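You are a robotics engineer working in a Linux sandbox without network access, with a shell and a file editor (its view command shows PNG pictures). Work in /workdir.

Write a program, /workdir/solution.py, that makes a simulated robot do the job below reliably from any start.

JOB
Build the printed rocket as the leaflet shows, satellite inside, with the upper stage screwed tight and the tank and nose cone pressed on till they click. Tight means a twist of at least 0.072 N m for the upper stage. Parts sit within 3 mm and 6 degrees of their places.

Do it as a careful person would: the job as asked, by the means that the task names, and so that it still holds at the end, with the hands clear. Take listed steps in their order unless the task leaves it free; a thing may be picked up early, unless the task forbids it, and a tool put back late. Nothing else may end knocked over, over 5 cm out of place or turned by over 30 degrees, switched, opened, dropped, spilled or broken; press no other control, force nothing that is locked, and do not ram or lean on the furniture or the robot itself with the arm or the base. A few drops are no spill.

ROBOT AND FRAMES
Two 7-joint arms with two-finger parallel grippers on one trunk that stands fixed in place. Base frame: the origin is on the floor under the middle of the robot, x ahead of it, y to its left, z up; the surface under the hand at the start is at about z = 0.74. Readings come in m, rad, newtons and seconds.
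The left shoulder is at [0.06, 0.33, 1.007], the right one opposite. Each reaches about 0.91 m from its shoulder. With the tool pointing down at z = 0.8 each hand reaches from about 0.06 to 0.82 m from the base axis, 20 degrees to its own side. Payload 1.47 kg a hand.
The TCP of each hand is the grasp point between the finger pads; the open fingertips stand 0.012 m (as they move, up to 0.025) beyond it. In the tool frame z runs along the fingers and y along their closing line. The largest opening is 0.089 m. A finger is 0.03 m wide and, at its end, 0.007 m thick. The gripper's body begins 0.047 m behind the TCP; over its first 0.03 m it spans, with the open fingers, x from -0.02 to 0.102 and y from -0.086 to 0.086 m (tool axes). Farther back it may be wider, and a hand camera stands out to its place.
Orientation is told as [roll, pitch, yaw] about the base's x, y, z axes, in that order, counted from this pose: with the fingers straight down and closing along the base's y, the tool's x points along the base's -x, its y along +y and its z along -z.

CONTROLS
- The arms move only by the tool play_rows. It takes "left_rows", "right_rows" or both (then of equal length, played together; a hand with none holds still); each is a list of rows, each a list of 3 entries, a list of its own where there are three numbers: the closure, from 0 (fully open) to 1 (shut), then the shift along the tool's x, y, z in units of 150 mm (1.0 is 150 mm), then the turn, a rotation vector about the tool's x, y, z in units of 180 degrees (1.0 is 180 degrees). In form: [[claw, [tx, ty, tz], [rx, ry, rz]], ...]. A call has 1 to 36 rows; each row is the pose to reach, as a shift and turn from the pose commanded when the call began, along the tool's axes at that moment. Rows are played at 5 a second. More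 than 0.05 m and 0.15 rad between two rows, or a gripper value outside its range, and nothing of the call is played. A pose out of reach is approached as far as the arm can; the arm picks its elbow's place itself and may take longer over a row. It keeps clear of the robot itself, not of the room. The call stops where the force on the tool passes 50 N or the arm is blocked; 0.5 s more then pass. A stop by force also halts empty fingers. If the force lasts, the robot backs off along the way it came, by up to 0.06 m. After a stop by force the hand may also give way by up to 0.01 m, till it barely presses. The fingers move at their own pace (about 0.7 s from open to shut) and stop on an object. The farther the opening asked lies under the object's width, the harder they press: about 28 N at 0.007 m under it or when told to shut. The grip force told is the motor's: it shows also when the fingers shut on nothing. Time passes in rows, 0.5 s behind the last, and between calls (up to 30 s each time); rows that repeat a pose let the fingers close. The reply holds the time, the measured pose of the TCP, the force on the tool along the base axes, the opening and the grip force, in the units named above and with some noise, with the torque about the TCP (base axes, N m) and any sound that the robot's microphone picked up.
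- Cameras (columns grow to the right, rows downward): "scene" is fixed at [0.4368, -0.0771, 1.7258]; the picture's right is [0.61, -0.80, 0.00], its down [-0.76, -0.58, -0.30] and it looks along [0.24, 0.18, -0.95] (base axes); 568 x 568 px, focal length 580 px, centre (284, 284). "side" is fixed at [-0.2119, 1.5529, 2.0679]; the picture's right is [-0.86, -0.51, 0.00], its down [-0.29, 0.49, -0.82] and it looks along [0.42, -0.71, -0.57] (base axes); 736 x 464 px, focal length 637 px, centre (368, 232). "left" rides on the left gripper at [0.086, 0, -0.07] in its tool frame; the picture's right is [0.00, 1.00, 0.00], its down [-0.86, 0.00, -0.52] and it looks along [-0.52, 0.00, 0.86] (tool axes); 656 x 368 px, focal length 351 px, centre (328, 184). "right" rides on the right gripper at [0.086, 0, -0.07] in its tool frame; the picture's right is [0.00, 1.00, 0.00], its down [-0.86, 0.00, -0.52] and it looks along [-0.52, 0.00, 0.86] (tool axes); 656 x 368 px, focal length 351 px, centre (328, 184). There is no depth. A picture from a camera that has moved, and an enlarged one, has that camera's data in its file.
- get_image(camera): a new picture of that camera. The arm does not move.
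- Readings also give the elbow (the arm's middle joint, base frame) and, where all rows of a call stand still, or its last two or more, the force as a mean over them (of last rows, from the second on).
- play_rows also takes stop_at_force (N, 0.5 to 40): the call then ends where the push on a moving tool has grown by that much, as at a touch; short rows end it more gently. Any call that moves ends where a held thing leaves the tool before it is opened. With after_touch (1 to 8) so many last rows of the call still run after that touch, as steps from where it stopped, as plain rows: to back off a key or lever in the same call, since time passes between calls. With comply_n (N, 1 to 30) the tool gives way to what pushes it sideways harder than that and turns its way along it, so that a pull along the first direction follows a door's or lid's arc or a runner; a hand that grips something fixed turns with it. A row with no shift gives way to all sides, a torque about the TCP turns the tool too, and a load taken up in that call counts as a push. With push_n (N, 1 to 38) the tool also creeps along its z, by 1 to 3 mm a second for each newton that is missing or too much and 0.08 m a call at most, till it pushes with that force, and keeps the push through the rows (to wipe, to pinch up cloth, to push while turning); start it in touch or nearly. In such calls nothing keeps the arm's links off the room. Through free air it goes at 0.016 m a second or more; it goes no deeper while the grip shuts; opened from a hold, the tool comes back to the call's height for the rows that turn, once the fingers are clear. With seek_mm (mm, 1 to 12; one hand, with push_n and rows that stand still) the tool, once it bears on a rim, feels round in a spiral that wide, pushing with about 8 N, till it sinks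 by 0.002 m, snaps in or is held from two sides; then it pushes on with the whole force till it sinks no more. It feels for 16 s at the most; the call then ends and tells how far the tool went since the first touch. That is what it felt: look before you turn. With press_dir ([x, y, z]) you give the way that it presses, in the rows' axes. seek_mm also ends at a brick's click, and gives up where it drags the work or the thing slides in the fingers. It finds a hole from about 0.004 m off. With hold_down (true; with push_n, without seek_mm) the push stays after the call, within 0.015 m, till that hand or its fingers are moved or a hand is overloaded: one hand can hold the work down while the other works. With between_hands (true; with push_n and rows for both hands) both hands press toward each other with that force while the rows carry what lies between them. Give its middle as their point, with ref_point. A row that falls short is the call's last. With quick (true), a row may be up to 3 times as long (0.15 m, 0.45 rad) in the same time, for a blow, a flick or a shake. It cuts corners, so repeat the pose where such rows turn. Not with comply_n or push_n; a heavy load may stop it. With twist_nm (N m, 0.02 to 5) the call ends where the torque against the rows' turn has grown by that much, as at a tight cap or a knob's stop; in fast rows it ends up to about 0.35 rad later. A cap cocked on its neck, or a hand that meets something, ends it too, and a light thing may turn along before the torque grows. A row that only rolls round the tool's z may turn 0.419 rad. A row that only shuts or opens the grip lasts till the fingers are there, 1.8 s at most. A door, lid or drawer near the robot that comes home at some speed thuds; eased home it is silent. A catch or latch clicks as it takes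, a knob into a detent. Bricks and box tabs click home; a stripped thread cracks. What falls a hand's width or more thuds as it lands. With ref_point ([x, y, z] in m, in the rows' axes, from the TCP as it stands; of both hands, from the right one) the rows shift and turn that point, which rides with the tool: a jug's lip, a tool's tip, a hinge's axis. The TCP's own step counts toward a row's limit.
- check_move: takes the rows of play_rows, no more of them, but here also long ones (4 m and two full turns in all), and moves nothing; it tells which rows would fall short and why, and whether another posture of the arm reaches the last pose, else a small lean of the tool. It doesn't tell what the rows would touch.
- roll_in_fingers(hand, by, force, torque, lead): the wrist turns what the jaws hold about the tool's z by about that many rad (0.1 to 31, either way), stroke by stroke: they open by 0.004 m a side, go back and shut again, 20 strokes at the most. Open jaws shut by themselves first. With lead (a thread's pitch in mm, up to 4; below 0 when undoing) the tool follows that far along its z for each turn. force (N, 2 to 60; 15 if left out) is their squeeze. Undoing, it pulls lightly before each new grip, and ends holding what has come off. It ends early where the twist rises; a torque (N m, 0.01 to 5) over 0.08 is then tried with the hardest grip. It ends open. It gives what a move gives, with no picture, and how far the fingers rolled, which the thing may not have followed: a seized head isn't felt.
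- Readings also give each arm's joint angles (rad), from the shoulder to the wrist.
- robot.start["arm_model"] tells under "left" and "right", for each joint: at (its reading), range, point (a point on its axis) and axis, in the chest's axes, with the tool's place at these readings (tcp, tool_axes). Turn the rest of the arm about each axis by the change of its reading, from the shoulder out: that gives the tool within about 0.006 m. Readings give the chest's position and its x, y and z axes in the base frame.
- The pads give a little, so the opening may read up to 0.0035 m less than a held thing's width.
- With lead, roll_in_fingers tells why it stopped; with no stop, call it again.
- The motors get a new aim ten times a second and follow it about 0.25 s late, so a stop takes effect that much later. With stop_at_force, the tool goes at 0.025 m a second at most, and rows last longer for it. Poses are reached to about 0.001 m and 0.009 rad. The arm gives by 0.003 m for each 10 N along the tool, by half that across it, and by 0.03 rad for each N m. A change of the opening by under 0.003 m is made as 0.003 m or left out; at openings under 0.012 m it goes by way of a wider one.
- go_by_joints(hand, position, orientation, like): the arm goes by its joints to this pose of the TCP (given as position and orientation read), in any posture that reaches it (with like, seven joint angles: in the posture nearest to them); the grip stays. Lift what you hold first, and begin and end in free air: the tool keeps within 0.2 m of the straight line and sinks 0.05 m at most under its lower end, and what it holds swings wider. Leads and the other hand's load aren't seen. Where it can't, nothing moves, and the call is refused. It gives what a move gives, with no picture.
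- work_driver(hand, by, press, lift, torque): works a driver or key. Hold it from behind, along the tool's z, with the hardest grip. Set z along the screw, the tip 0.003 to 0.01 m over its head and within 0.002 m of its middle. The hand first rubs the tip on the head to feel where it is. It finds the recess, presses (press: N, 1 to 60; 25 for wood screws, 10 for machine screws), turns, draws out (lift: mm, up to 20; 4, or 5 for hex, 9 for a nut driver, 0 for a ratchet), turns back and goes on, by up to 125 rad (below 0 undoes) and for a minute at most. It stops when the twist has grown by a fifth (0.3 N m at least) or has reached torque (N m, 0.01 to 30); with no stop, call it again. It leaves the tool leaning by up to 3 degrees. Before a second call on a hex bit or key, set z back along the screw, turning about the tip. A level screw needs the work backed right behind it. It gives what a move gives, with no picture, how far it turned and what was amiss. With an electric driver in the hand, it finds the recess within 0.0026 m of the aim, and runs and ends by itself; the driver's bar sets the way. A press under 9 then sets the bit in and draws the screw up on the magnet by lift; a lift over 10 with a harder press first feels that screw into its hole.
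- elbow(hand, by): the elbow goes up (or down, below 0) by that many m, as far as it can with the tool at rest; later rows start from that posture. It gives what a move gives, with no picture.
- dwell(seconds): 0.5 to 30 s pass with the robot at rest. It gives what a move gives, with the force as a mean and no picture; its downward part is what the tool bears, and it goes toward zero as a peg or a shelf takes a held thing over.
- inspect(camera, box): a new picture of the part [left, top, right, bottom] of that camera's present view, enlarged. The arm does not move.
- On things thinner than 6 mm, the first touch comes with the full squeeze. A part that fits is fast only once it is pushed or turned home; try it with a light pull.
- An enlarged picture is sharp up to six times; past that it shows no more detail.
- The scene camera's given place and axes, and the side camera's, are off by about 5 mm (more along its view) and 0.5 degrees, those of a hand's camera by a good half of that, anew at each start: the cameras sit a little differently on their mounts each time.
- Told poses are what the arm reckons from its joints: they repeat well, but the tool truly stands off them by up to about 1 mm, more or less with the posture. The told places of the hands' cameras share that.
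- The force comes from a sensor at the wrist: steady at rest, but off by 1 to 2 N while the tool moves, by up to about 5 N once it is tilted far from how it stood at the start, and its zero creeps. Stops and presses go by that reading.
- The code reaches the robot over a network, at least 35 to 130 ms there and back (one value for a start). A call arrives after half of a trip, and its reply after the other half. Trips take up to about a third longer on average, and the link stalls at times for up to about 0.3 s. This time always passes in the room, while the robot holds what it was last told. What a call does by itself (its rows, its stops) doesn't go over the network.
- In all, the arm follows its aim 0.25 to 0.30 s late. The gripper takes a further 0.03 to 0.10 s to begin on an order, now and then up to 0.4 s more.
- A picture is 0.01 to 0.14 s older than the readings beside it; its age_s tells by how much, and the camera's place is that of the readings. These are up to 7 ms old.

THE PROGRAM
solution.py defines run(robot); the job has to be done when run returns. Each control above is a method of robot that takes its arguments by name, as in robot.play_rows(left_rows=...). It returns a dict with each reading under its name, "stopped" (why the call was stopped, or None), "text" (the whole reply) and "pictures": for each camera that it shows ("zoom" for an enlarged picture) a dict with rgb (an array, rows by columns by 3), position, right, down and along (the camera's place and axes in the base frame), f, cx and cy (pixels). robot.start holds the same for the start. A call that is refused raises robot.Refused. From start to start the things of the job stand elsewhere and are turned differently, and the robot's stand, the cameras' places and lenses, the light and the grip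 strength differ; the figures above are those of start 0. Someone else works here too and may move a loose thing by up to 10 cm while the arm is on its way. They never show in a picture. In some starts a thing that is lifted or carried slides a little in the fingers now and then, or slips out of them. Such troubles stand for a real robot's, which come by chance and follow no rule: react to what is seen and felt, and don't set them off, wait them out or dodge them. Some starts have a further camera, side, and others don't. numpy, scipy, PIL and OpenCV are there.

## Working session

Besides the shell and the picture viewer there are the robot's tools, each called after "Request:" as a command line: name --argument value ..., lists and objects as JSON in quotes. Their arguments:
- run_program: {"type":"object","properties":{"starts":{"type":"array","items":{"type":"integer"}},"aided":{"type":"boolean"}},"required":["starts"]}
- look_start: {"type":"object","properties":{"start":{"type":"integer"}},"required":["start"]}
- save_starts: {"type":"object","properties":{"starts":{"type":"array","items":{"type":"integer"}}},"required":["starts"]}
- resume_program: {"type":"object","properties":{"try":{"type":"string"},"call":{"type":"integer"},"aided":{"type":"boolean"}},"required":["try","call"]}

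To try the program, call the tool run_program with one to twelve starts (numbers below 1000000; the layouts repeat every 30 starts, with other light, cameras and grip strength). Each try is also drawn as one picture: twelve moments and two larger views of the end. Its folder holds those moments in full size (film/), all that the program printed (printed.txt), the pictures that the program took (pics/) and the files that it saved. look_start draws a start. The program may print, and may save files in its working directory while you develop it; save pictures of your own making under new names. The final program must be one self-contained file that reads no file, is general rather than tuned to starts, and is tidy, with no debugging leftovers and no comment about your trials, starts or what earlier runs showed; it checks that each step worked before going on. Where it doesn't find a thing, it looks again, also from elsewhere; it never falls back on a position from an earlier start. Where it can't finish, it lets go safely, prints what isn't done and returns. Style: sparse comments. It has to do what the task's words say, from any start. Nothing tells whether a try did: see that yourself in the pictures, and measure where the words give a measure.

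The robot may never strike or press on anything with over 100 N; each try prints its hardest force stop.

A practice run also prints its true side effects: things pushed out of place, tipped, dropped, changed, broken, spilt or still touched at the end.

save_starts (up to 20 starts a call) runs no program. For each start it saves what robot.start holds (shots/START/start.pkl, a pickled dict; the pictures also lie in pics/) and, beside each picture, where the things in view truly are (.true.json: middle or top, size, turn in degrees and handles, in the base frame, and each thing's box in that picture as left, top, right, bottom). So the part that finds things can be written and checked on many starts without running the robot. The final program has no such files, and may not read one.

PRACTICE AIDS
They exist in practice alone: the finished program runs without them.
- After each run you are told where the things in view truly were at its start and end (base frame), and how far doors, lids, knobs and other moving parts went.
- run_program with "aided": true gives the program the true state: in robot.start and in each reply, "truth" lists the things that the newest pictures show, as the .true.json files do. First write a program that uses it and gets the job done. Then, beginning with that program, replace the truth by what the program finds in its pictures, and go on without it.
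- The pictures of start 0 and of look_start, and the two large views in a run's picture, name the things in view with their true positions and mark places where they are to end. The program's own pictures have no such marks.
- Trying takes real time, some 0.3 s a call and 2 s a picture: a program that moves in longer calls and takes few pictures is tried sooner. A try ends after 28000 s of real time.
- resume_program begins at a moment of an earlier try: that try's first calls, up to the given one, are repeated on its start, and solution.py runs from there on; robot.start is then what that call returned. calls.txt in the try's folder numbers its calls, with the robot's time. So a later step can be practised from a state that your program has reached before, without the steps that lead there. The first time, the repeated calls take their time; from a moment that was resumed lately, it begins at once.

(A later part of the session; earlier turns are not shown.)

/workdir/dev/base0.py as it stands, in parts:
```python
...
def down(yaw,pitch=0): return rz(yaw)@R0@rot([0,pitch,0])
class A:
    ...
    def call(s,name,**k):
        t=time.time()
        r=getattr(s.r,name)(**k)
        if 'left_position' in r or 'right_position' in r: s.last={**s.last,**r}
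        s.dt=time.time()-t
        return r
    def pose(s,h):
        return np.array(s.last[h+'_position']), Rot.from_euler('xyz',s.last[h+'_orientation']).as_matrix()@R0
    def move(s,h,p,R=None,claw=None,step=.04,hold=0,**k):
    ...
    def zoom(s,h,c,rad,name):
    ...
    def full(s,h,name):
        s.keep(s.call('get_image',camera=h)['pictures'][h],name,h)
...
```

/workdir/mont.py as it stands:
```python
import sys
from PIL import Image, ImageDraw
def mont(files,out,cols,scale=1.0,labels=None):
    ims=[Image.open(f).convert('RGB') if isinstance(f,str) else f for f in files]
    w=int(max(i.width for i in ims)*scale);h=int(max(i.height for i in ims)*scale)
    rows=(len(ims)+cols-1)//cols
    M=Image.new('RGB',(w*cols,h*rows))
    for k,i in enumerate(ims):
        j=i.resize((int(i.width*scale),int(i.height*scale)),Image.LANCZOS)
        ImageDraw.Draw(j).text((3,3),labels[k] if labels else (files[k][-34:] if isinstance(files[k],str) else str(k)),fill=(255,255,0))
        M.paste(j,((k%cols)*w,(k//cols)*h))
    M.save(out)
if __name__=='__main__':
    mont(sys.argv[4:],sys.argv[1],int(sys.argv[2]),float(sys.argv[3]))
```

View /workdir/v/a.png

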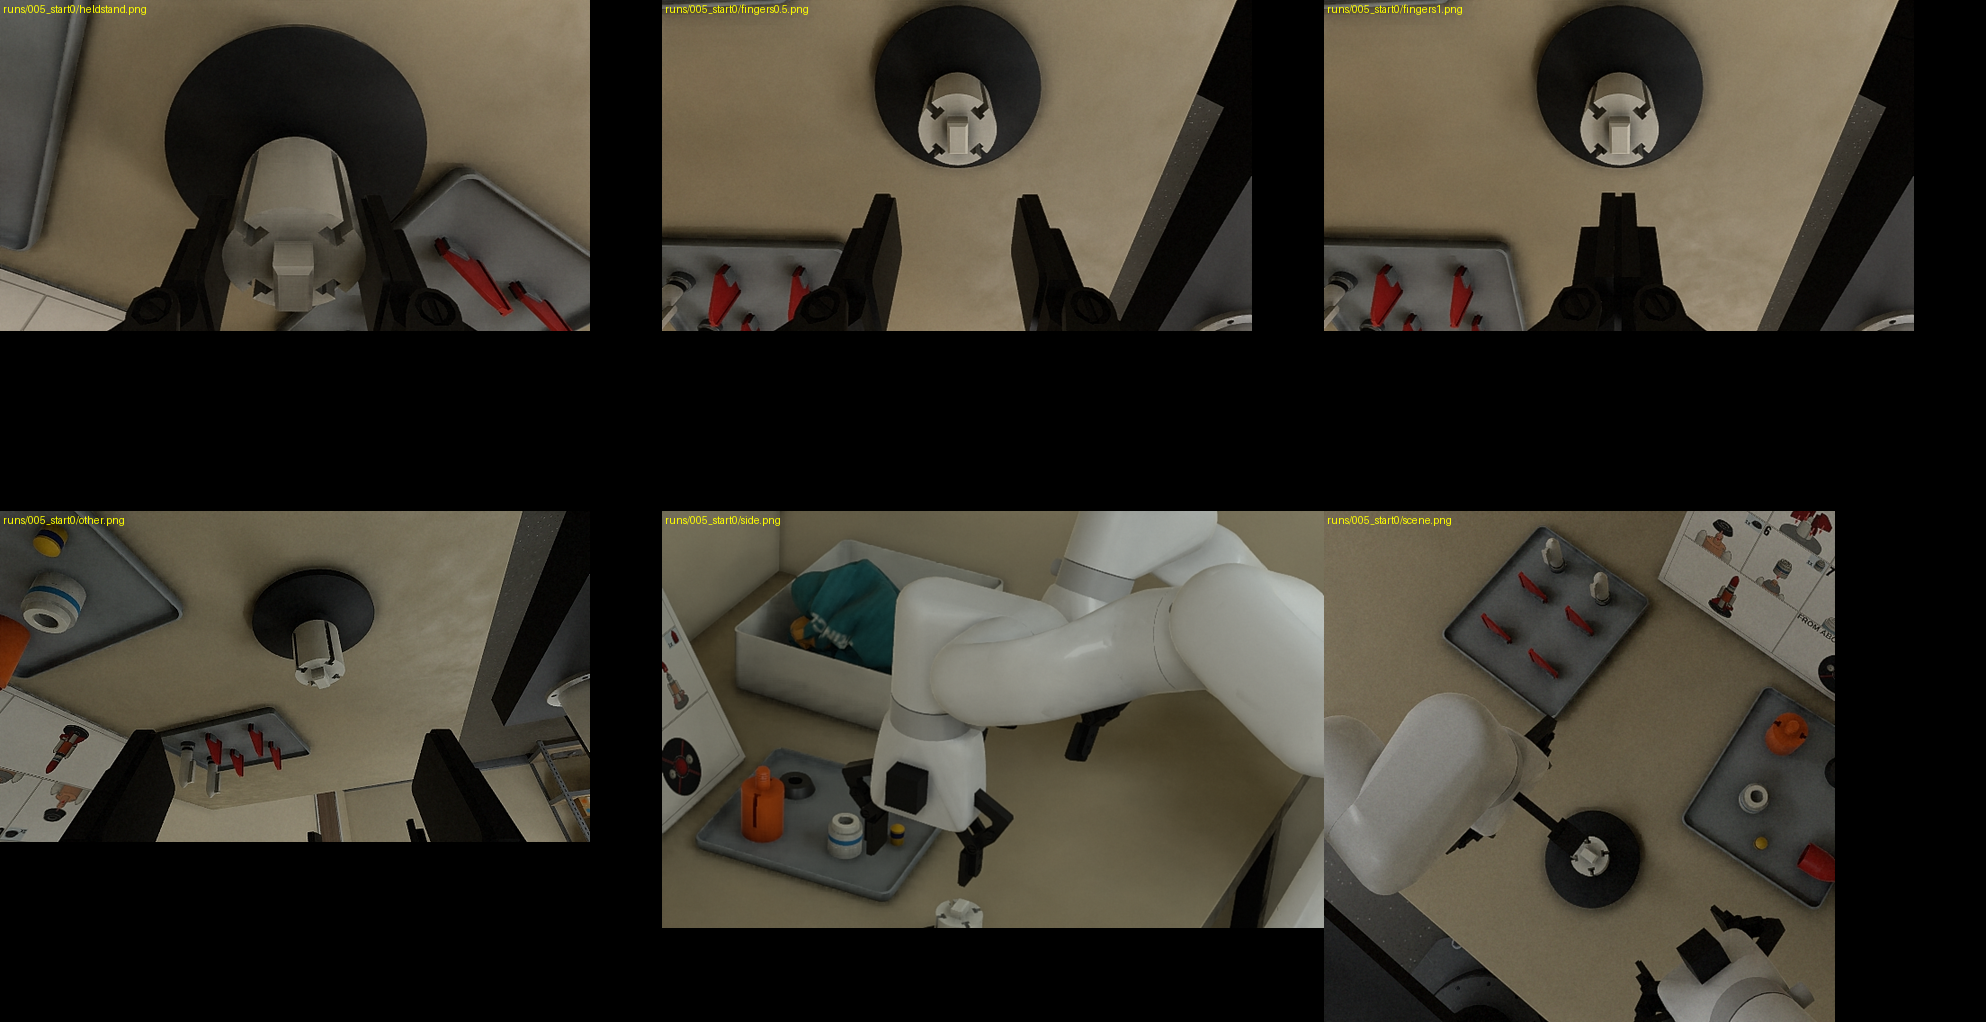

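```bash
cd /workdir
cat > dev/e3.py <<'E'
def look_at(c,d,dist,up=(0,0,1)):
    al=np.array(d,float); al/=np.linalg.norm(al)
    dn=np.array(up,float); dn-=al*(dn@al); dn/=np.linalg.norm(dn)
    C=np.array([np.cross(dn,al),dn,al]).T
    R=C@np.array([[0,1,0],[-.856,0,-.517],[-.517,0,.856]])
    R=Rot.from_matrix(R).as_matrix()
    return np.array(c)-al*dist-R@[.086,0,-.07],R
def run(robot):
    np.set_printoptions(precision=2,suppress=True,linewidth=200)
    a=A(robot)
    a.move('right',[.38,-.35,1.05])
    T=np.array([.45,0.02,.86]); R=down(.2)
    def err(tag=''):
        p,Q=a.pose('left'); print(tag,(p-T)*1e3,np.round(np.array(a.last['left_joint angles'])*1000).astype(int)%100)
    a.move('left',T,R); err('first')
    for i in range(16):
        a.call('play_rows',left_rows=[[0,[.0002/.15,0,0],[0,0,0]]]); err('x.2')
    for i in range(8):
        a.call('play_rows',left_rows=[[0,[-.0004/.15,0,0],[0,0,0]]]); err('-x.4')
    for d in ([3,0,0],[0,3,0],[0,0,-3],[-3,0,0],[0,0,-3],[0,0,-10]):
        d=np.array(d)/150
        a.call('play_rows',left_rows=[[0,list(d),[0,0,0]]]); a.call('play_rows',left_rows=[[0,list(-d),[0,0,0]]]); err('back '+str(d*150))
    F=np.array([.613,.316,.766]); R=down(4.712)
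    a.move('left',[.55,.2,.9],down(2.4),claw=.6)
    a.move('left',F+[0,0,.08],R); a.move('left',F+[0,-.002,.025],R)
    r=a.move('left',a.pose('left')[0],claw=1); print(r['left_width'],r['left_grip_force'],r['left_ft_force'])
    r=a.move('left',F+[0,0,.1],R); print(r['left_width'],r['left_grip_force'],r['left_ft_force'])
    a.full('left','heldfin')
    a.move('left',[.45,0.03,1.0],down(3.14)); a.move('left',[.45,0.0,1.0],down(1.57+.7))
    p,Q=a.pose('left'); c=p+Q@[.023,0,.04]
    a.zoom('left',c,.02,'heldfinz')
    for i,d in enumerate(([.3,1,-.05],[.9,1,-.05])):
        p,R=look_at(c,d,.2)
        r=a.move('right',p,R); print(r['stopped'],p,r['right_position'])
        a.zoom('right',c,.018,f'finside{i}')
        if i==0: a.full('right','finsidefull')
    a.move('left',[.45,0.0,1.0],down(1.57-.75))
    p,Q=a.pose('left'); c=p+Q@[.023,0,.04]
    a.zoom('right',c,.018,f'finside2')
    a.move('left',[.45,0.0,1.0],down(1.57+.85))
    a.move('left',[.45,0.0,1.0],down(1.57*2+.85))
    a.zoom('right',[.45,0,.995],.04,f'finside3')
    a.move('left',[.45,0.2,.9],down(1.57))
    a.move('left',[.45,0.2,.792],down(1.57)); a.move('left',[.45,0.2,.792],claw=.6)
    a.move('left',[.45,0.2,.9])
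    B=np.array([.75,.32,.785]); R=down(0)
    a.move('left',B+[0,0,.1],R); a.move('left',B+[0.003,0,.035],R)
    r=a.move('left',a.pose('left')[0],claw=1); print(r['left_width'],r['left_grip_force'],r['left_ft_force'])
    r=a.move('left',B+[0,0,.12],R); print(r['left_width'],r['left_grip_force'],r['left_ft_force'])
    a.full('left','heldboost')
    for i,y in enumerate([0.85,1.57,2.4]):
        a.move('left',[.45,0.0,1.0],down(y))
        a.zoom('right',[.45,0,.965],.045,f'bside{i}')
        p,Q=a.pose('left'); c=p+Q@[.02,0,.05]
        a.zoom('right',c,.016,f'bsidez{i}')
E
cat dev/base0.py dev/e3.py > solution.py
```

```text
(no output)
```

Request:
run_program --starts '[0]'

```text
start 0: the program ran to its end; ended at 90 s after 75 calls; force stops 0; side effects: rk booster0 is still touched; picture: runs/006_start0/film.png
truly, at the start (base frame, m): rocket stand middle [0.598, 0.063, 0.783], turned 34.0 degrees; rocket fin middle [0.613, 0.316, 0.766], turned -90.0 degrees; rocket fin middle [0.697, 0.316, 0.766], turned -90.0 degrees; rocket fin middle [0.613, 0.226, 0.766], turned -90.0 degrees; rocket fin middle [0.697, 0.226, 0.766], turned -90.0 degrees; rocket booster middle [0.75, 0.32, 0.785], turned 0.0 degrees; rocket booster middle [0.75, 0.23, 0.785], turned 0.0 degrees; rocket collar middle [0.748, -0.209, 0.75], turned -86.0 degrees; model satellite middle [0.596, -0.172, 0.756], turned -86.0 degrees; fuel tank middle [0.738, -0.114, 0.786], turned -81.0 degrees; upper stage middle [0.64, -0.13, 0.764], turned 147.0 degrees; nose cone middle [0.621, -0.255, 0.763], turned 95.0 degrees; rocket section tray middle [0.679, -0.166, 0.747], turned -86.0 degrees; fin tray middle [0.675, 0.275, 0.748], turned -90.0 degrees
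truly, at the end (base frame, m): rocket stand middle [0.598, 0.063, 0.783], turned 34.0 degrees; rocket fin middle [0.45, 0.196, 0.762], turned 90.0 degrees; rocket fin middle [0.696, 0.316, 0.766], turned -90.0 degrees; rocket fin middle [0.612, 0.226, 0.766], turned -90.0 degrees; rocket fin middle [0.696, 0.226, 0.766], turned -90.0 degrees; rocket booster middle [0.452, -0.002, 0.966], turned 138.0 degrees; rocket booster middle [0.75, 0.23, 0.785], turned 0.0 degrees; rocket collar middle [0.748, -0.209, 0.75], turned -86.0 degrees; model satellite middle [0.596, -0.172, 0.756], turned -86.0 degrees; fuel tank middle [0.738, -0.114, 0.786], turned -81.0 degrees; upper stage middle [0.64, -0.13, 0.764], turned 147.0 degrees; nose cone middle [0.621, -0.255, 0.763], turned 95.0 degrees; rocket section tray middle [0.679, -0.166, 0.747], turned -86.0 degrees; fin tray middle [0.674, 0.275, 0.748], turned -90.0 degrees
first [-0.7  0.2 -0.6] [25 14 79 66 45  2 15]
x.2 [ 0.1  0.1 -0.5] [23 14 81 66 49  2 12]
x.2 [ 0.1  0.1 -0.5] [23 14 81 66 49  2 12]
x.2 [-0.8 -0.5 -0.6] [25 14 81 66 47  1 15]
x.2 [-0.8 -0.5 -0.6] [25 14 81 66 47  1 15]
x.2 [-0.8 -0.5 -0.6] [25 14 81 66 47  1 15]
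x.2 [-0.8 -0.5 -0.6] [25 14 81 66 47  1 15]
x.2 [-0.8 -0.5 -0.6] [25 14 81 66 47  1 15]
x.2 [-2.5 -0.4  0.7] [32  7 77 72 42  1 20]
x.2 [-2.4 -0.4  0.5] [32  7 77 72 42  1 20]
x.2 [-2.4 -0.4  0.6] [32  7 77 72 42  1 20]
x.2 [-2.4 -0.4  0.6] [32  7 77 72 42  1 20]
x.2 [-2.4 -0.4  0.6] [32  7 77 72 42  1 20]
x.2 [-2.4 -0.4  0.6] [32  7 77 72 42  1 20]
x.2 [-3.  -1.1  0.5] [34  5 77 72 40  1 22]
x.2 [-3.  -1.1  0.5] [34  5 77 72 40  1 22]
x.2 [-2.9 -1.1  0.5] [34  5 77 72 40  1 22]
-x.4 [-2.9 -1.1  0.5] [34  5 77 72 40  1 22]
-x.4 [-3.  -1.1  0.5] [34  5 77 72 40  1 22]
-x.4 [-2.1 -0.2  0.2] [30  7 77 72 42  1 20]
-x.4 [-2.2 -0.2  0.2] [30  7 77 72 42  1 20]
-x.4 [-0.7 -0.3  0.4] [25 10 81 66 43  2 17]
-x.4 [-0.8 -0.5  0.4] [25 10 81 66 43  2 17]
-x.4 [-0.8 -0.5  0.4] [25 10 81 66 43  2 17]
-x.4 [-0.1  0.3  0.4] [21 10 82 65 43  2 15]
back [3. 0. 0.] [0.  0.2 0.2] [20 10 84 65 42  2 17]
back [0. 3. 0.] [-0.6  0.3  0.1] [20  7 86 68 40  1 19]
back [ 0.  0. -3.] [-0.5 -0.7 -0.3] [16  8 91 65 40  1 20]
back [-3.  0.  0.] [-0.2  0.1 -0.2] [13  7 93 66 38 99 20]
back [ 0.  0. -3.] [-0.2  0.2 -0.2] [11  5 95 66 35 99 22]
back [  0.   0. -10.] [ 0.   0.1 -0.1] [23 14 81 65 47  2 13]
0.004 26.1 [0.1, 0.4, -0.1]
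0.004 25.6 [0.3, 0.3, 0.1]
None [ 0.44 -0.11  1.  ] [0.4312, -0.1346, 1.0078]
None [ 0.4  -0.09  1.  ] [0.402, -0.0884, 1.0001]
0.02 27.9 [0.2, 0.2, 0.1]
0.02 27.7 [0.0, 0.2, 0.7]
```

```bash
cd /workdir; d=$(ls -d runs/* | tail -1); echo $d; head -32 $d/printed.txt | cut -c1-200; python3 mont.py v/a.png 3 1 $d/{heldfin,heldfinz,finside0,finside1,finside2,finside3,heldboost,bside0,bsidez0,bsidez1,bside2,bsidez2}.png
```

```text
runs/006_start0
first [-0.7  0.2 -0.6] [25 14 79 66 45  2 15]
x.2 [ 0.1  0.1 -0.5] [23 14 81 66 49  2 12]
x.2 [ 0.1  0.1 -0.5] [23 14 81 66 49  2 12]
x.2 [-0.8 -0.5 -0.6] [25 14 81 66 47  1 15]
x.2 [-0.8 -0.5 -0.6] [25 14 81 66 47  1 15]
x.2 [-0.8 -0.5 -0.6] [25 14 81 66 47  1 15]
x.2 [-0.8 -0.5 -0.6] [25 14 81 66 47  1 15]
x.2 [-0.8 -0.5 -0.6] [25 14 81 66 47  1 15]
x.2 [-2.5 -0.4  0.7] [32  7 77 72 42  1 20]
x.2 [-2.4 -0.4  0.5] [32  7 77 72 42  1 20]
x.2 [-2.4 -0.4  0.6] [32  7 77 72 42  1 20]
x.2 [-2.4 -0.4  0.6] [32  7 77 72 42  1 20]
x.2 [-2.4 -0.4  0.6] [32  7 77 72 42  1 20]
x.2 [-2.4 -0.4  0.6] [32  7 77 72 42  1 20]
x.2 [-3.  -1.1  0.5] [34  5 77 72 40  1 22]
x.2 [-3.  -1.1  0.5] [34  5 77 72 40  1 22]
x.2 [-2.9 -1.1  0.5] [34  5 77 72 40  1 22]
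-x.4 [-2.9 -1.1  0.5] [34  5 77 72 40  1 22]
-x.4 [-3.  -1.1  0.5] [34  5 77 72 40  1 22]
-x.4 [-2.1 -0.2  0.2] [30  7 77 72 42  1 20]
-x.4 [-2.2 -0.2  0.2] [30  7 77 72 42  1 20]
-x.4 [-0.7 -0.3  0.4] [25 10 81 66 43  2 17]
-x.4 [-0.8 -0.5  0.4] [25 10 81 66 43  2 17]
-x.4 [-0.8 -0.5  0.4] [25 10 81 66 43  2 17]
-x.4 [-0.1  0.3  0.4] [21 10 82 65 43  2 15]
back [3. 0. 0.] [0.  0.2 0.2] [20 10 84 65 42  2 17]
back [0. 3. 0.] [-0.6  0.3  0.1] [20  7 86 68 40  1 19]
back [ 0.  0. -3.] [-0.5 -0.7 -0.3] [16  8 91 65 40  1 20]
back [-3.  0.  0.] [-0.2  0.1 -0.2] [13  7 93 66 38 99 20]
back [ 0.  0. -3.] [-0.2  0.2 -0.2] [11  5 95 66 35 99 22]
back [  0.   0. -10.] [ 0.   0.1 -0.1] [23 14 81 65 47  2 13]
0.004 26.1 [0.1, 0.4, -0.1]
```

View /workdir/v/a.png

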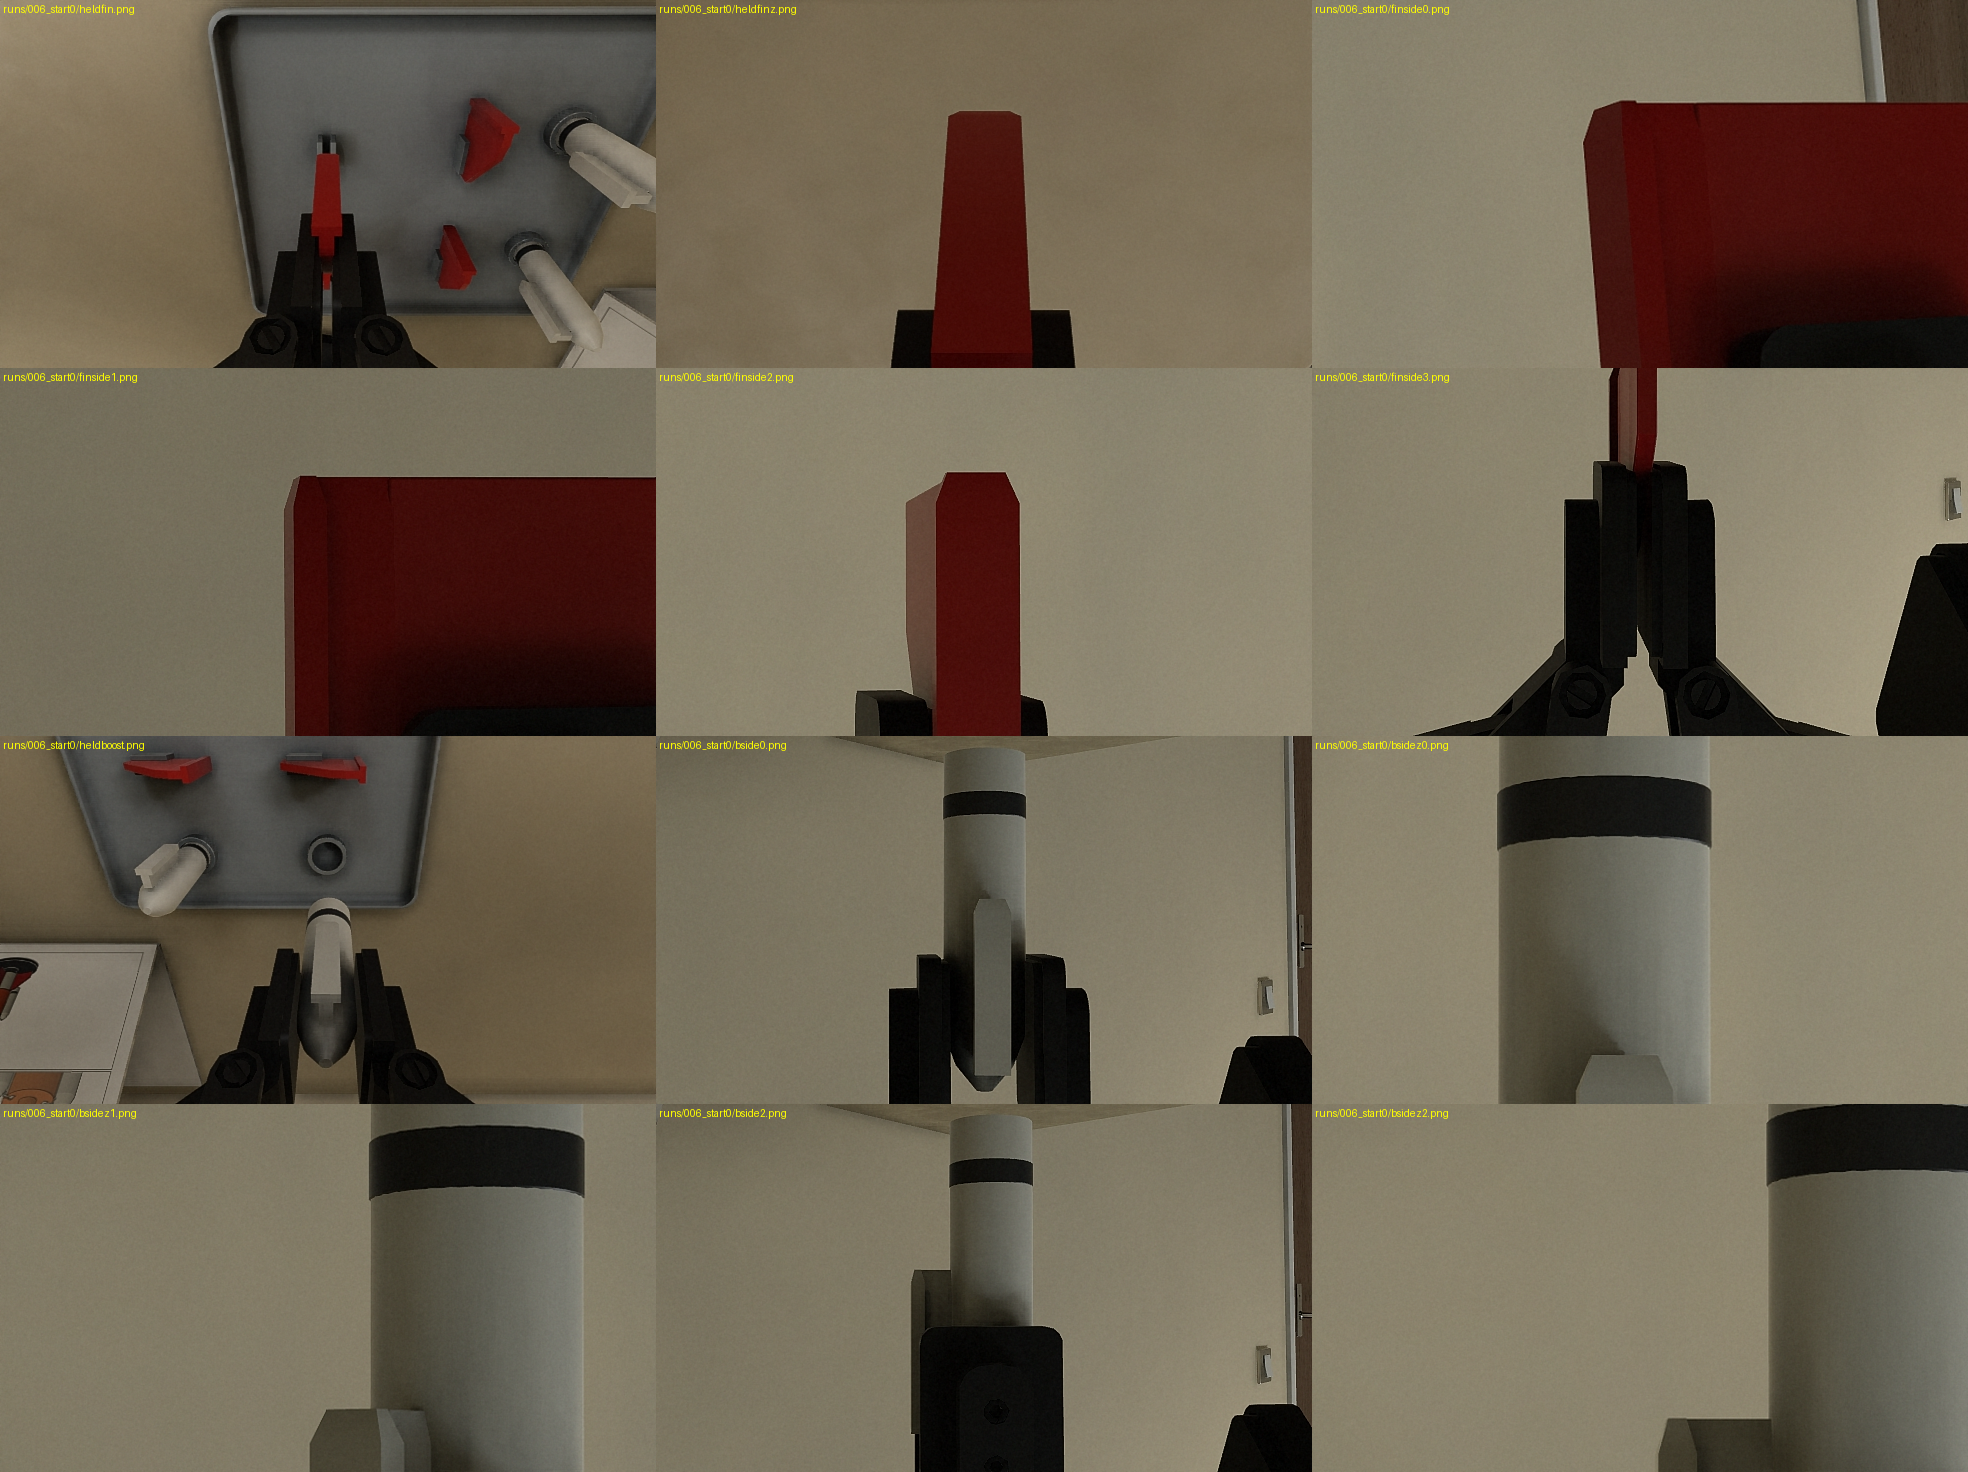

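```bash
cd /workdir
cat > dev/geom.py <<'E'
import numpy as np
import cv2
from scipy.spatial.transform import Rotation

MM = 1e-3
EX, EY, EZ = np.eye(3)


# ---------------------------------------------------------------- geometry

def rot(vector):
    return Rotation.from_rotvec(vector).as_matrix()


def rotvec(matrix):
    return Rotation.from_matrix(matrix).as_rotvec()


def pose(position=(0, 0, 0), axes=None):
    T = np.eye(4)
    T[:3, 3] = position
    if axes is not None:
        T[:3, :3] = axes
    return T


def shift(x=0.0, y=0.0, z=0.0):
    return pose((x, y, z))


def turn(axis, angle):
    return pose(axes=rot(np.asarray(axis, float) * angle))


def upright(position, yaw=0.0):
    return pose(position, rot(EZ * yaw))


def inv(T):
    return pose(-T[:3, :3].T @ T[:3, 3], T[:3, :3].T)


def apply(T, points):
    return np.asarray(points) @ T[:3, :3].T + T[:3, 3]


def from_twist(twist):
    return pose(twist[:3], rot(twist[3:]))


def to_twist(T):
    return np.r_[T[:3, 3], rotvec(T[:3, :3])]


def unit(v):
    return np.asarray(v, float) / np.linalg.norm(v)


def wrap(angle, period=2 * np.pi):
    return (angle + period / 2) % period - period / 2


def bearing(v):
    return float(np.arctan2(v[1], v[0]))


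def angle_between(a, b):
    return float(np.arccos(np.clip(unit(a) @ unit(b), -1, 1)))


def yaw_of(T):
    return bearing(T[:3, 0])


def tilt_of(T):
    return angle_between(T[:3, 2], EZ)


# ---------------------------------------------------------------- meshes

class Mesh:
    """Closed shells lofted through rings of points (mm). `marked` rings carry a change of colour."""

    def __init__(self, *shells):
        vertices, faces, marked = [], [], set()
        for rings, marks in shells:
            first, n = len(vertices), len(rings[0])
            vertices.extend(np.concatenate(rings))
            index = first + np.arange(len(rings) * n).reshape(-1, n)
            faces += [list(index[0, ::-1]), list(index[-1])]
            for low, high in zip(index, index[1:]):
                faces += [[low[i - 1], low[i], high[i], high[i - 1]] for i in range(n)]
            marked.update(int(i) for k in marks for i in index[k])
        self.vertices = np.array(vertices) * MM
        self.sides = np.array([(f[i - 1], f[i]) for f in faces for i in range(len(f))])
        self.side_face = np.array([k for k, f in enumerate(faces) for _ in f])
        self.anchors = self.vertices[[f[0] for f in faces]]
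        normals = np.zeros((len(faces), 3))
        np.add.at(normals, self.side_face, np.cross(*self.vertices[self.sides.T]))
        self.normals = normals / (np.linalg.norm(normals, axis=1, keepdims=True) + 1e-15)
        order = np.lexsort(np.sort(self.sides, axis=1).T)
        self.edges = self.sides[order[::2]]
        self.edge_faces = self.side_face[order].reshape(-1, 2)
        bend = np.einsum('ij,ij->i', *self.normals[self.edge_faces.T])
        self.creased = (bend < np.cos(np.radians(38))) | np.isin(self.edges, list(marked)).all(axis=1)
        self.middle = (self.vertices.min(0) + self.vertices.max(0)) / 2
        self.radius = np.linalg.norm(self.vertices - self.middle, axis=1).max()

    def outline(self, eye):
        """Creases and contour edges that face an eye point given in the mesh's frame."""
        front = np.einsum('ij,ij->i', self.normals, eye - self.anchors) > 0
        a, b = front[self.edge_faces.T]
        return self.edges[(a != b) | (self.creased & a & b)]

    def hides(self, T, points):
        """Which camera-frame points lie behind the mesh, T being its pose in the camera."""
        vertices = apply(T, self.vertices)
        hidden = np.zeros(len(points), bool)
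        if vertices[:, 2].min() < 0.005 or not len(points):
            return hidden
        normals = self.normals @ T[:3, :3].T
        offsets = np.einsum('ij,ij->i', normals, apply(T, self.anchors))
        flat, q = vertices[:, :2] / vertices[:, 2:], points[:, :2] / points[:, 2:]
        near = np.flatnonzero(((q > flat.min(0)) & (q < flat.max(0))).all(axis=1))
        keep = offsets[self.side_face] < 0
        if not len(near) or not keep.any():
            return hidden
        a, b = flat[self.sides[keep].T]
        front, starts = np.unique(self.side_face[keep], return_index=True)
        x, y = q[near, :1], q[near, 1:]
        slope = (b[:, 0] - a[:, 0]) / (b[:, 1] - a[:, 1] + 1e-12)
        crossed = ((a[:, 1] > y) != (b[:, 1] > y)) & (x < a[:, 0] + (y - a[:, 1]) * slope)
        inside = np.logical_xor.reduceat(crossed, starts, axis=1)
        height = points[near] @ normals[front].T - offsets[front]
        hidden[near] = (inside & (height < -0.05 * MM)).any(axis=1)
        return hidden


def lathe(profile, marks=(), n=48):
    a = np.arange(n) * 2 * np.pi / n
    return [np.c_[r * np.cos(a), r * np.sin(a), np.full(n, z)] for r, z in profile], marks


def loft(*levels):
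    return [np.c_[np.array(outline, float), np.full(len(outline), z)] for outline, z in levels], ()


def rectangle(x0, x1, half_width):
    return [(x0, -half_width), (x1, -half_width), (x1, half_width), (x0, half_width)]
E
cat > dev/models_p.py <<'E'
from geom import *
def slotted(radius, angles, floor, lip, head, neck):
    out=[]; gap=np.arcsin(neck/radius); span=2*np.pi/len(angles)
    for a in np.radians(angles):
        c,s=np.cos(a),np.sin(a)
        for x,y in [(lip,-neck),(lip,-head),(floor,-head),(floor,head),(lip,head),(lip,neck)]:
            out.append((c*x-s*y,s*x+c*y))
        for b in np.linspace(a+gap,a+span-gap,48//len(angles)):
            out.append((radius*np.cos(b),radius*np.sin(b)))
    return out
def tee(x0,x1,x2,head,neck):
    return [(x0,-head),(x1,-head),(x1,-neck),(x2,-neck),(x2,neck),(x1,neck),(x1,head),(x0,head)]
def stand(p):
    o=slotted(24,[45,135,225,315],p['floor'],p['lip'],p['head'],p['neck'])
    return Mesh(lathe([(p['R'],0),(p['R'],p['h'])],n=72),loft((o,p['z0']),(o,p['z1'])),
       loft((rectangle(-p['kx'],p['kx'],p['ky']),p['z1']),(rectangle(-p['kx'],p['kx'],p['ky']),p['kz']),(rectangle(-p['kx']+p['kc'],p['kx']-p['kc'],p['ky']-p['kc']),86)))
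P={}
P['stand']=dict(floor=16.3,lip=20.3,head=4.5,neck=2.5,R=65,h=8,z0=24,z1=74,kx=11,ky=6,kz=83,kc=1.5)
def fin(p):
    side=[(p['x2'],0),(p['L'],0),(p['L'],p['ht']),(p['xm'],p['hm']),(p['x2'],p['H'])]
    plate=[np.array([(x,y,z) for x,z in side]) for y in (2,-2)]
    t=tee(0,p['t'],p['x2'],p['head'],p['neck'])
    return Mesh((plate,()),loft((tee(p['c0'],p['t']-p['c1'],p['x2'],p['head']-p['c2'],p['neck']),0),(t,p['ch']),(t,p['H'])))
P['fin']=dict(x2=9,L=47,ht=14,xm=19,hm=41,H=45,t=3,head=4,neck=2,c0=.7,c1=.7,c2=1.2,ch=3)
def booster(p):
    t=tee(-p['b'],-p['b']+p['t'],-10,p['head'],p['neck'])
    return Mesh(lathe([(10,0),(10,p['b0']),(10,p['b1']),(10,p['z1']),(p['r2'],p['z2']),(p['r3'],82)],marks=(1,2)),
      loft((tee(-p['b']+p['c0'],-p['b']+p['t']-p['c1'],-10,p['head']-p['c2'],p['neck']),p['r0']),(t,p['r0']+p['ch']),(t,p['r1'])))
P['booster']=dict(b=20,t=3,head=4,neck=2,c0=.7,c1=.7,c2=1.2,ch=3,r0=36,r1=75,b0=10,b1=16,z1=66,r2=6,z2=77,r3=2)
def tank(p):
    o=slotted(24,[0,180],p['floor'],p['lip'],p['head'],p['neck'])
    return Mesh(lathe([(24,0),(24,p['z0'])]),loft((o,p['z0']),(o,p['z1'])),lathe([(p['r'],p['z1']),(p['r'],p['z2']),(p['r2'],84)]))
P['tank']=dict(floor=16.3,lip=20.3,head=4.5,neck=2.5,z0=20,z1=60,r=7.5,z2=82,r2=6)
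def collar(p):
    return Mesh(lathe([(p['ri'],0.01),(24,0),(24,p['z0']),(p['r1'],12),(p['rc'],12),(p['ri'],p['zc']),(p['ri'],0.02)]))
P['collar']=dict(ri=8.2,z0=1,r1=19,rc=9.2,zc=11)
def upper(p):
    return Mesh(lathe([(19,0),(19,p['b0']),(19,p['b1']),(19,p['z1']),(p['r1'],p['z1']),(p['r1'],p['z2']),(p['r2'],40),(p['rc'],40),(p['ri'],p['zc']),(p['ri'],p['zb'])],marks=(1,2)))
P['upper']=dict(b0=18,b1=24,z1=30,r1=15.5,z2=39,r2=14.5,rc=9.5,ri=8.5,zc=39,zb=26)
def sat(p):
    return Mesh(lathe([(8,0),(8,p['b0']),(8,p['b1']),(8,p['z1']),(p['r2'],p['z2']),(.3,24)],marks=(1,2)))
P['sat']=dict(b0=9,b1=17,z1=20,r2=5,z2=22.5)
def cone(p):
    return Mesh(lathe([(p['ri'],20),(p['ri'],p['c']),(p['ri']+p['c'],0),(19,0),(19,p['z0']),(p['r1'],p['z1']),(p['r2'],p['z2']),(p['r3'],p['z3']),(p['r4'],59)]))
P['cone']=dict(ri=16,c=1,z0=26,r1=17.5,z1=35,r2=13.5,z2=45,r3=7.5,z3=54,r4=1)
E
cat > dev/vis.py <<'E'
from geom import *
from scipy import ndimage

class View:
    def __init__(self, picture):
        axes = np.array([picture['right'], picture['down'], picture['along']], float).T
        self.T = pose(picture['position'], Rotation.from_matrix(axes).as_matrix())
        self.f = float(picture['f'])
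        self.centre = np.array([picture['cx'], picture['cy']], float) - 0.5
        self.rgb = np.asarray(picture['rgb'])
        self.size = np.array(self.rgb.shape[1::-1])
        self.tone = cv2.GaussianBlur(np.sqrt(self.rgb.astype(np.float32) + 4), (0, 0), 0.9)
    def pixels(self, local):
        return local[..., :2] / local[..., 2:] * self.f + self.centre
    def project(self, points):
        return self.pixels(apply(inv(self.T), points))

def samples(view, mesh, T, spacing=5.0, others=()):
    """edge index, fraction"""
    M = inv(view.T) @ T
    edges = mesh.outline(inv(M)[:3, 3])
    a, b = view.pixels(apply(M, mesh.vertices))[edges.T]
    length = np.linalg.norm(b - a, axis=1)
    ends = np.cumsum(length)
    s = np.arange(spacing / 2, ends[-1], spacing)
    k = np.searchsorted(ends, s)
    t = 1 - (ends[k] - s) / length[k]
    e = edges[k]
    pts = mesh.vertices[e[:, 0]] * (1 - t[:, None]) + mesh.vertices[e[:, 1]] * t[:, None]
    local = apply(M, pts); px = view.pixels(local)
    ok = ((px > 3) & (px < view.size - 4)).all(axis=1)
    e, t, local, d = e[ok], t[ok], local[ok], ((b - a)[k] / length[k, None])[ok]
    ok = ~mesh.hides(M, local)
    for m, U in others:
        ok &= ~m.hides(inv(view.T) @ U, local)
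    return e[ok], t[ok], d[ok]

def search(view, px, d, reach):
    n = np.c_[-d[:, 1], d[:, 0]]
    R = int(np.ceil(2 * reach)) + 2
    s = np.arange(-R, R + 1)
    grid = px[:, None] + s[None, :, None] * n[:, None]
    prof = sum(cv2.remap(view.tone, (grid + o * d[:, None]).astype(np.float32), None, cv2.INTER_LINEAR, borderMode=cv2.BORDER_REPLICATE) for o in (-2, -1, 0, 1, 2)) / 5
    g = np.linalg.norm(prof[:, 2:] - prof[:, :-2], axis=2) / 2
    s = s[1:-1]
    peak = (g[:, 1:-1] >= g[:, 2:]) & (g[:, 1:-1] > g[:, :-2])
    score = np.minimum(g[:, 1:-1], 0.35) * peak * np.exp(-0.5 * (s[1:-1] / reach) ** 2)
    k = score.argmax(axis=1) + 1; i = np.arange(len(k))
    l, m, r = g[i, k - 1], g[i, k], g[i, k + 1]
    off = s[k] + np.clip(0.5 * (l - r) / np.minimum(l - 2 * m + r, -1e-6), -.5, .5)
    w = np.clip((m - 0.04) / 0.2, 0, 1) * (score.max(axis=1) > 0)
    return n, off, w
E
cat > dev/bundle.py <<'E'
import sys,pickle; sys.path.insert(0,'/workdir/dev')
from vis import *
import models_p as MP
from PIL import Image
def draw(view,px,ok=None,up=1):
    im=np.ascontiguousarray(np.clip(view.rgb*1.5,0,255).astype('uint8'))
    im=cv2.resize(im,None,fx=up,fy=up,interpolation=cv2.INTER_CUBIC)
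    for i,p in enumerate(px):
        cv2.circle(im,tuple(np.round(((p+.5)*up-.5)*16).astype(int)),12,(0,255,0) if ok is None or ok[i] else (255,0,255),-1,cv2.LINE_AA,4)
    return Image.fromarray(im)
def bundle(name,items,free,reaches=(30,20,12,8,5,3,2,1.5,1.5,1.2,1.2),pstart=4,share=None,verbose=True):
    """items: list of (view,T). each view has own twist with prior (loose) ; share: prior tying views"""
    p=dict(MP.P[name]); build=getattr(MP,name); p0=dict(p)
    Ts=[T for v,T in items]; T0=list(Ts); n=len(items)
    for it,reach in enumerate(reaches):
        keys=free if it>=pstart else []
        mesh=build(p); dV=[(build({**p,k:p[k]+.01}).vertices-mesh.vertices)/.01 for k in keys]
        N=6*n+len(keys); H=np.zeros((N,N)); g=np.zeros(N); out=[]; res=[]
        for j,(view,_) in enumerate(items):
            e,t,d=samples(view,mesh,Ts[j],4)
            mix=lambda V: V[e[:,0]]*(1-t[:,None])+V[e[:,1]]*t[:,None]
            P=mix(mesh.vertices); M=inv(view.T)@Ts[j]; L=apply(M,P); px=view.pixels(L)
            nn,off,w=search(view,px,d,reach)
            G=np.c_[nn,-(nn*L[:,:2]).sum(1)/L[:,2]]*view.f/L[:,2:]@M[:3,:3]
            J=np.zeros((len(P),N)); J[:,6*j:6*j+6]=np.c_[G,np.cross(P,G)]
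            for i,D in enumerate(dV): J[:,6*n+i]=(G*mix(D)).sum(1)
            w=w/(1+(off/(.6*reach))**2)/(reach**2)
            H+=J.T@(J*w[:,None]); g+=J.T@(w*off); out.append((px,np.abs(off)<1)); res.append(np.mean(np.abs(off)<.7))
            pr=1/np.array([.005]*3+[.01,.01,.03])**2 if share is None else 1/np.array(share)**2
            H[6*j:6*j+6,6*j:6*j+6]+=np.diag(pr); g[6*j:6*j+6]-=pr*to_twist(inv(T0[j])@Ts[j])
        for i,k in enumerate(keys): H[6*n+i,6*n+i]+=1/1.**2
        x=np.linalg.solve(H,g)
        for j in range(n): Ts[j]=Ts[j]@from_twist(x[6*j:6*j+6])
        for i,k in enumerate(keys): p[k]+=x[6*n+i]
    C=np.linalg.inv(H)
    print(name,' '.join(f"{k}={p[k]:.2f}({np.sqrt(C[6*n+i,6*n+i]):.2f})" for i,k in enumerate(keys)))
    if verbose:
      for j in range(n): print('  ',np.round(res[j],2),np.round(Ts[j][:3,3]*1e3,2),np.round(np.degrees(Rotation.from_matrix(Ts[j][:3,:3]).as_euler('xyz')),2))
    MP.P[name]=p
    return [draw(v,*o) for (v,_),o in zip(items,out)],Ts
E
cat > dev/b1.py <<'E'
from bundle import *
sys.path.insert(0,'/workdir'); from mont import mont
S=pickle.load(open('/workdir/runs/004_start0/shots.pkl','rb'))
T=upright([.598,.063,.74],np.radians(34))
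ims,Ts=bundle('stand',[(View(S[f'stand{i}']),T) for i in range(6)]+[(View(S[f'standfull{i}']),T) for i in (0,2)],list(MP.P['stand']),reaches=(20,15,12,10,8,6,5,4,3,2,2,1.5,1.5,1.2,1.2,1,1),pstart=3)
mont(ims[:2]+ims[-2:],'/workdir/v/a.png',2)
E
cd dev; time python3 b1.py
```

```text
stand floor=15.03(0.01) lip=18.90(0.01) head=4.33(0.01) neck=2.35(0.01) R=64.74(0.05) h=11.41(0.16) z0=26.85(0.34) z1=74.05(0.03) kx=10.00(0.01) ky=6.01(0.01) kz=84.06(0.04) kc=1.49(0.01)
   0.91 [595.52  63.57 740.76] [ 0.13 -0.19 34.28]
   0.89 [595.91  61.14 740.45] [1.100e-01 2.000e-02 3.425e+01]
   0.92 [597.96  60.15 740.4 ] [-0.05  0.14 34.27]
   0.89 [600.3   60.67 740.58] [-0.26  0.12 34.26]
   0.93 [600.51  64.87 740.4 ] [-0.34 -0.24 34.24]
   0.9 [598.62  65.66 740.54] [-0.2  -0.38 34.29]
   0.82 [595.44  63.51 740.74] [ 0.15 -0.22 34.26]
   0.82 [597.91  60.11 740.55] [-0.04  0.12 34.29]
real	0m4.832s
user	0m7.031s
sys	0m0.428s
```

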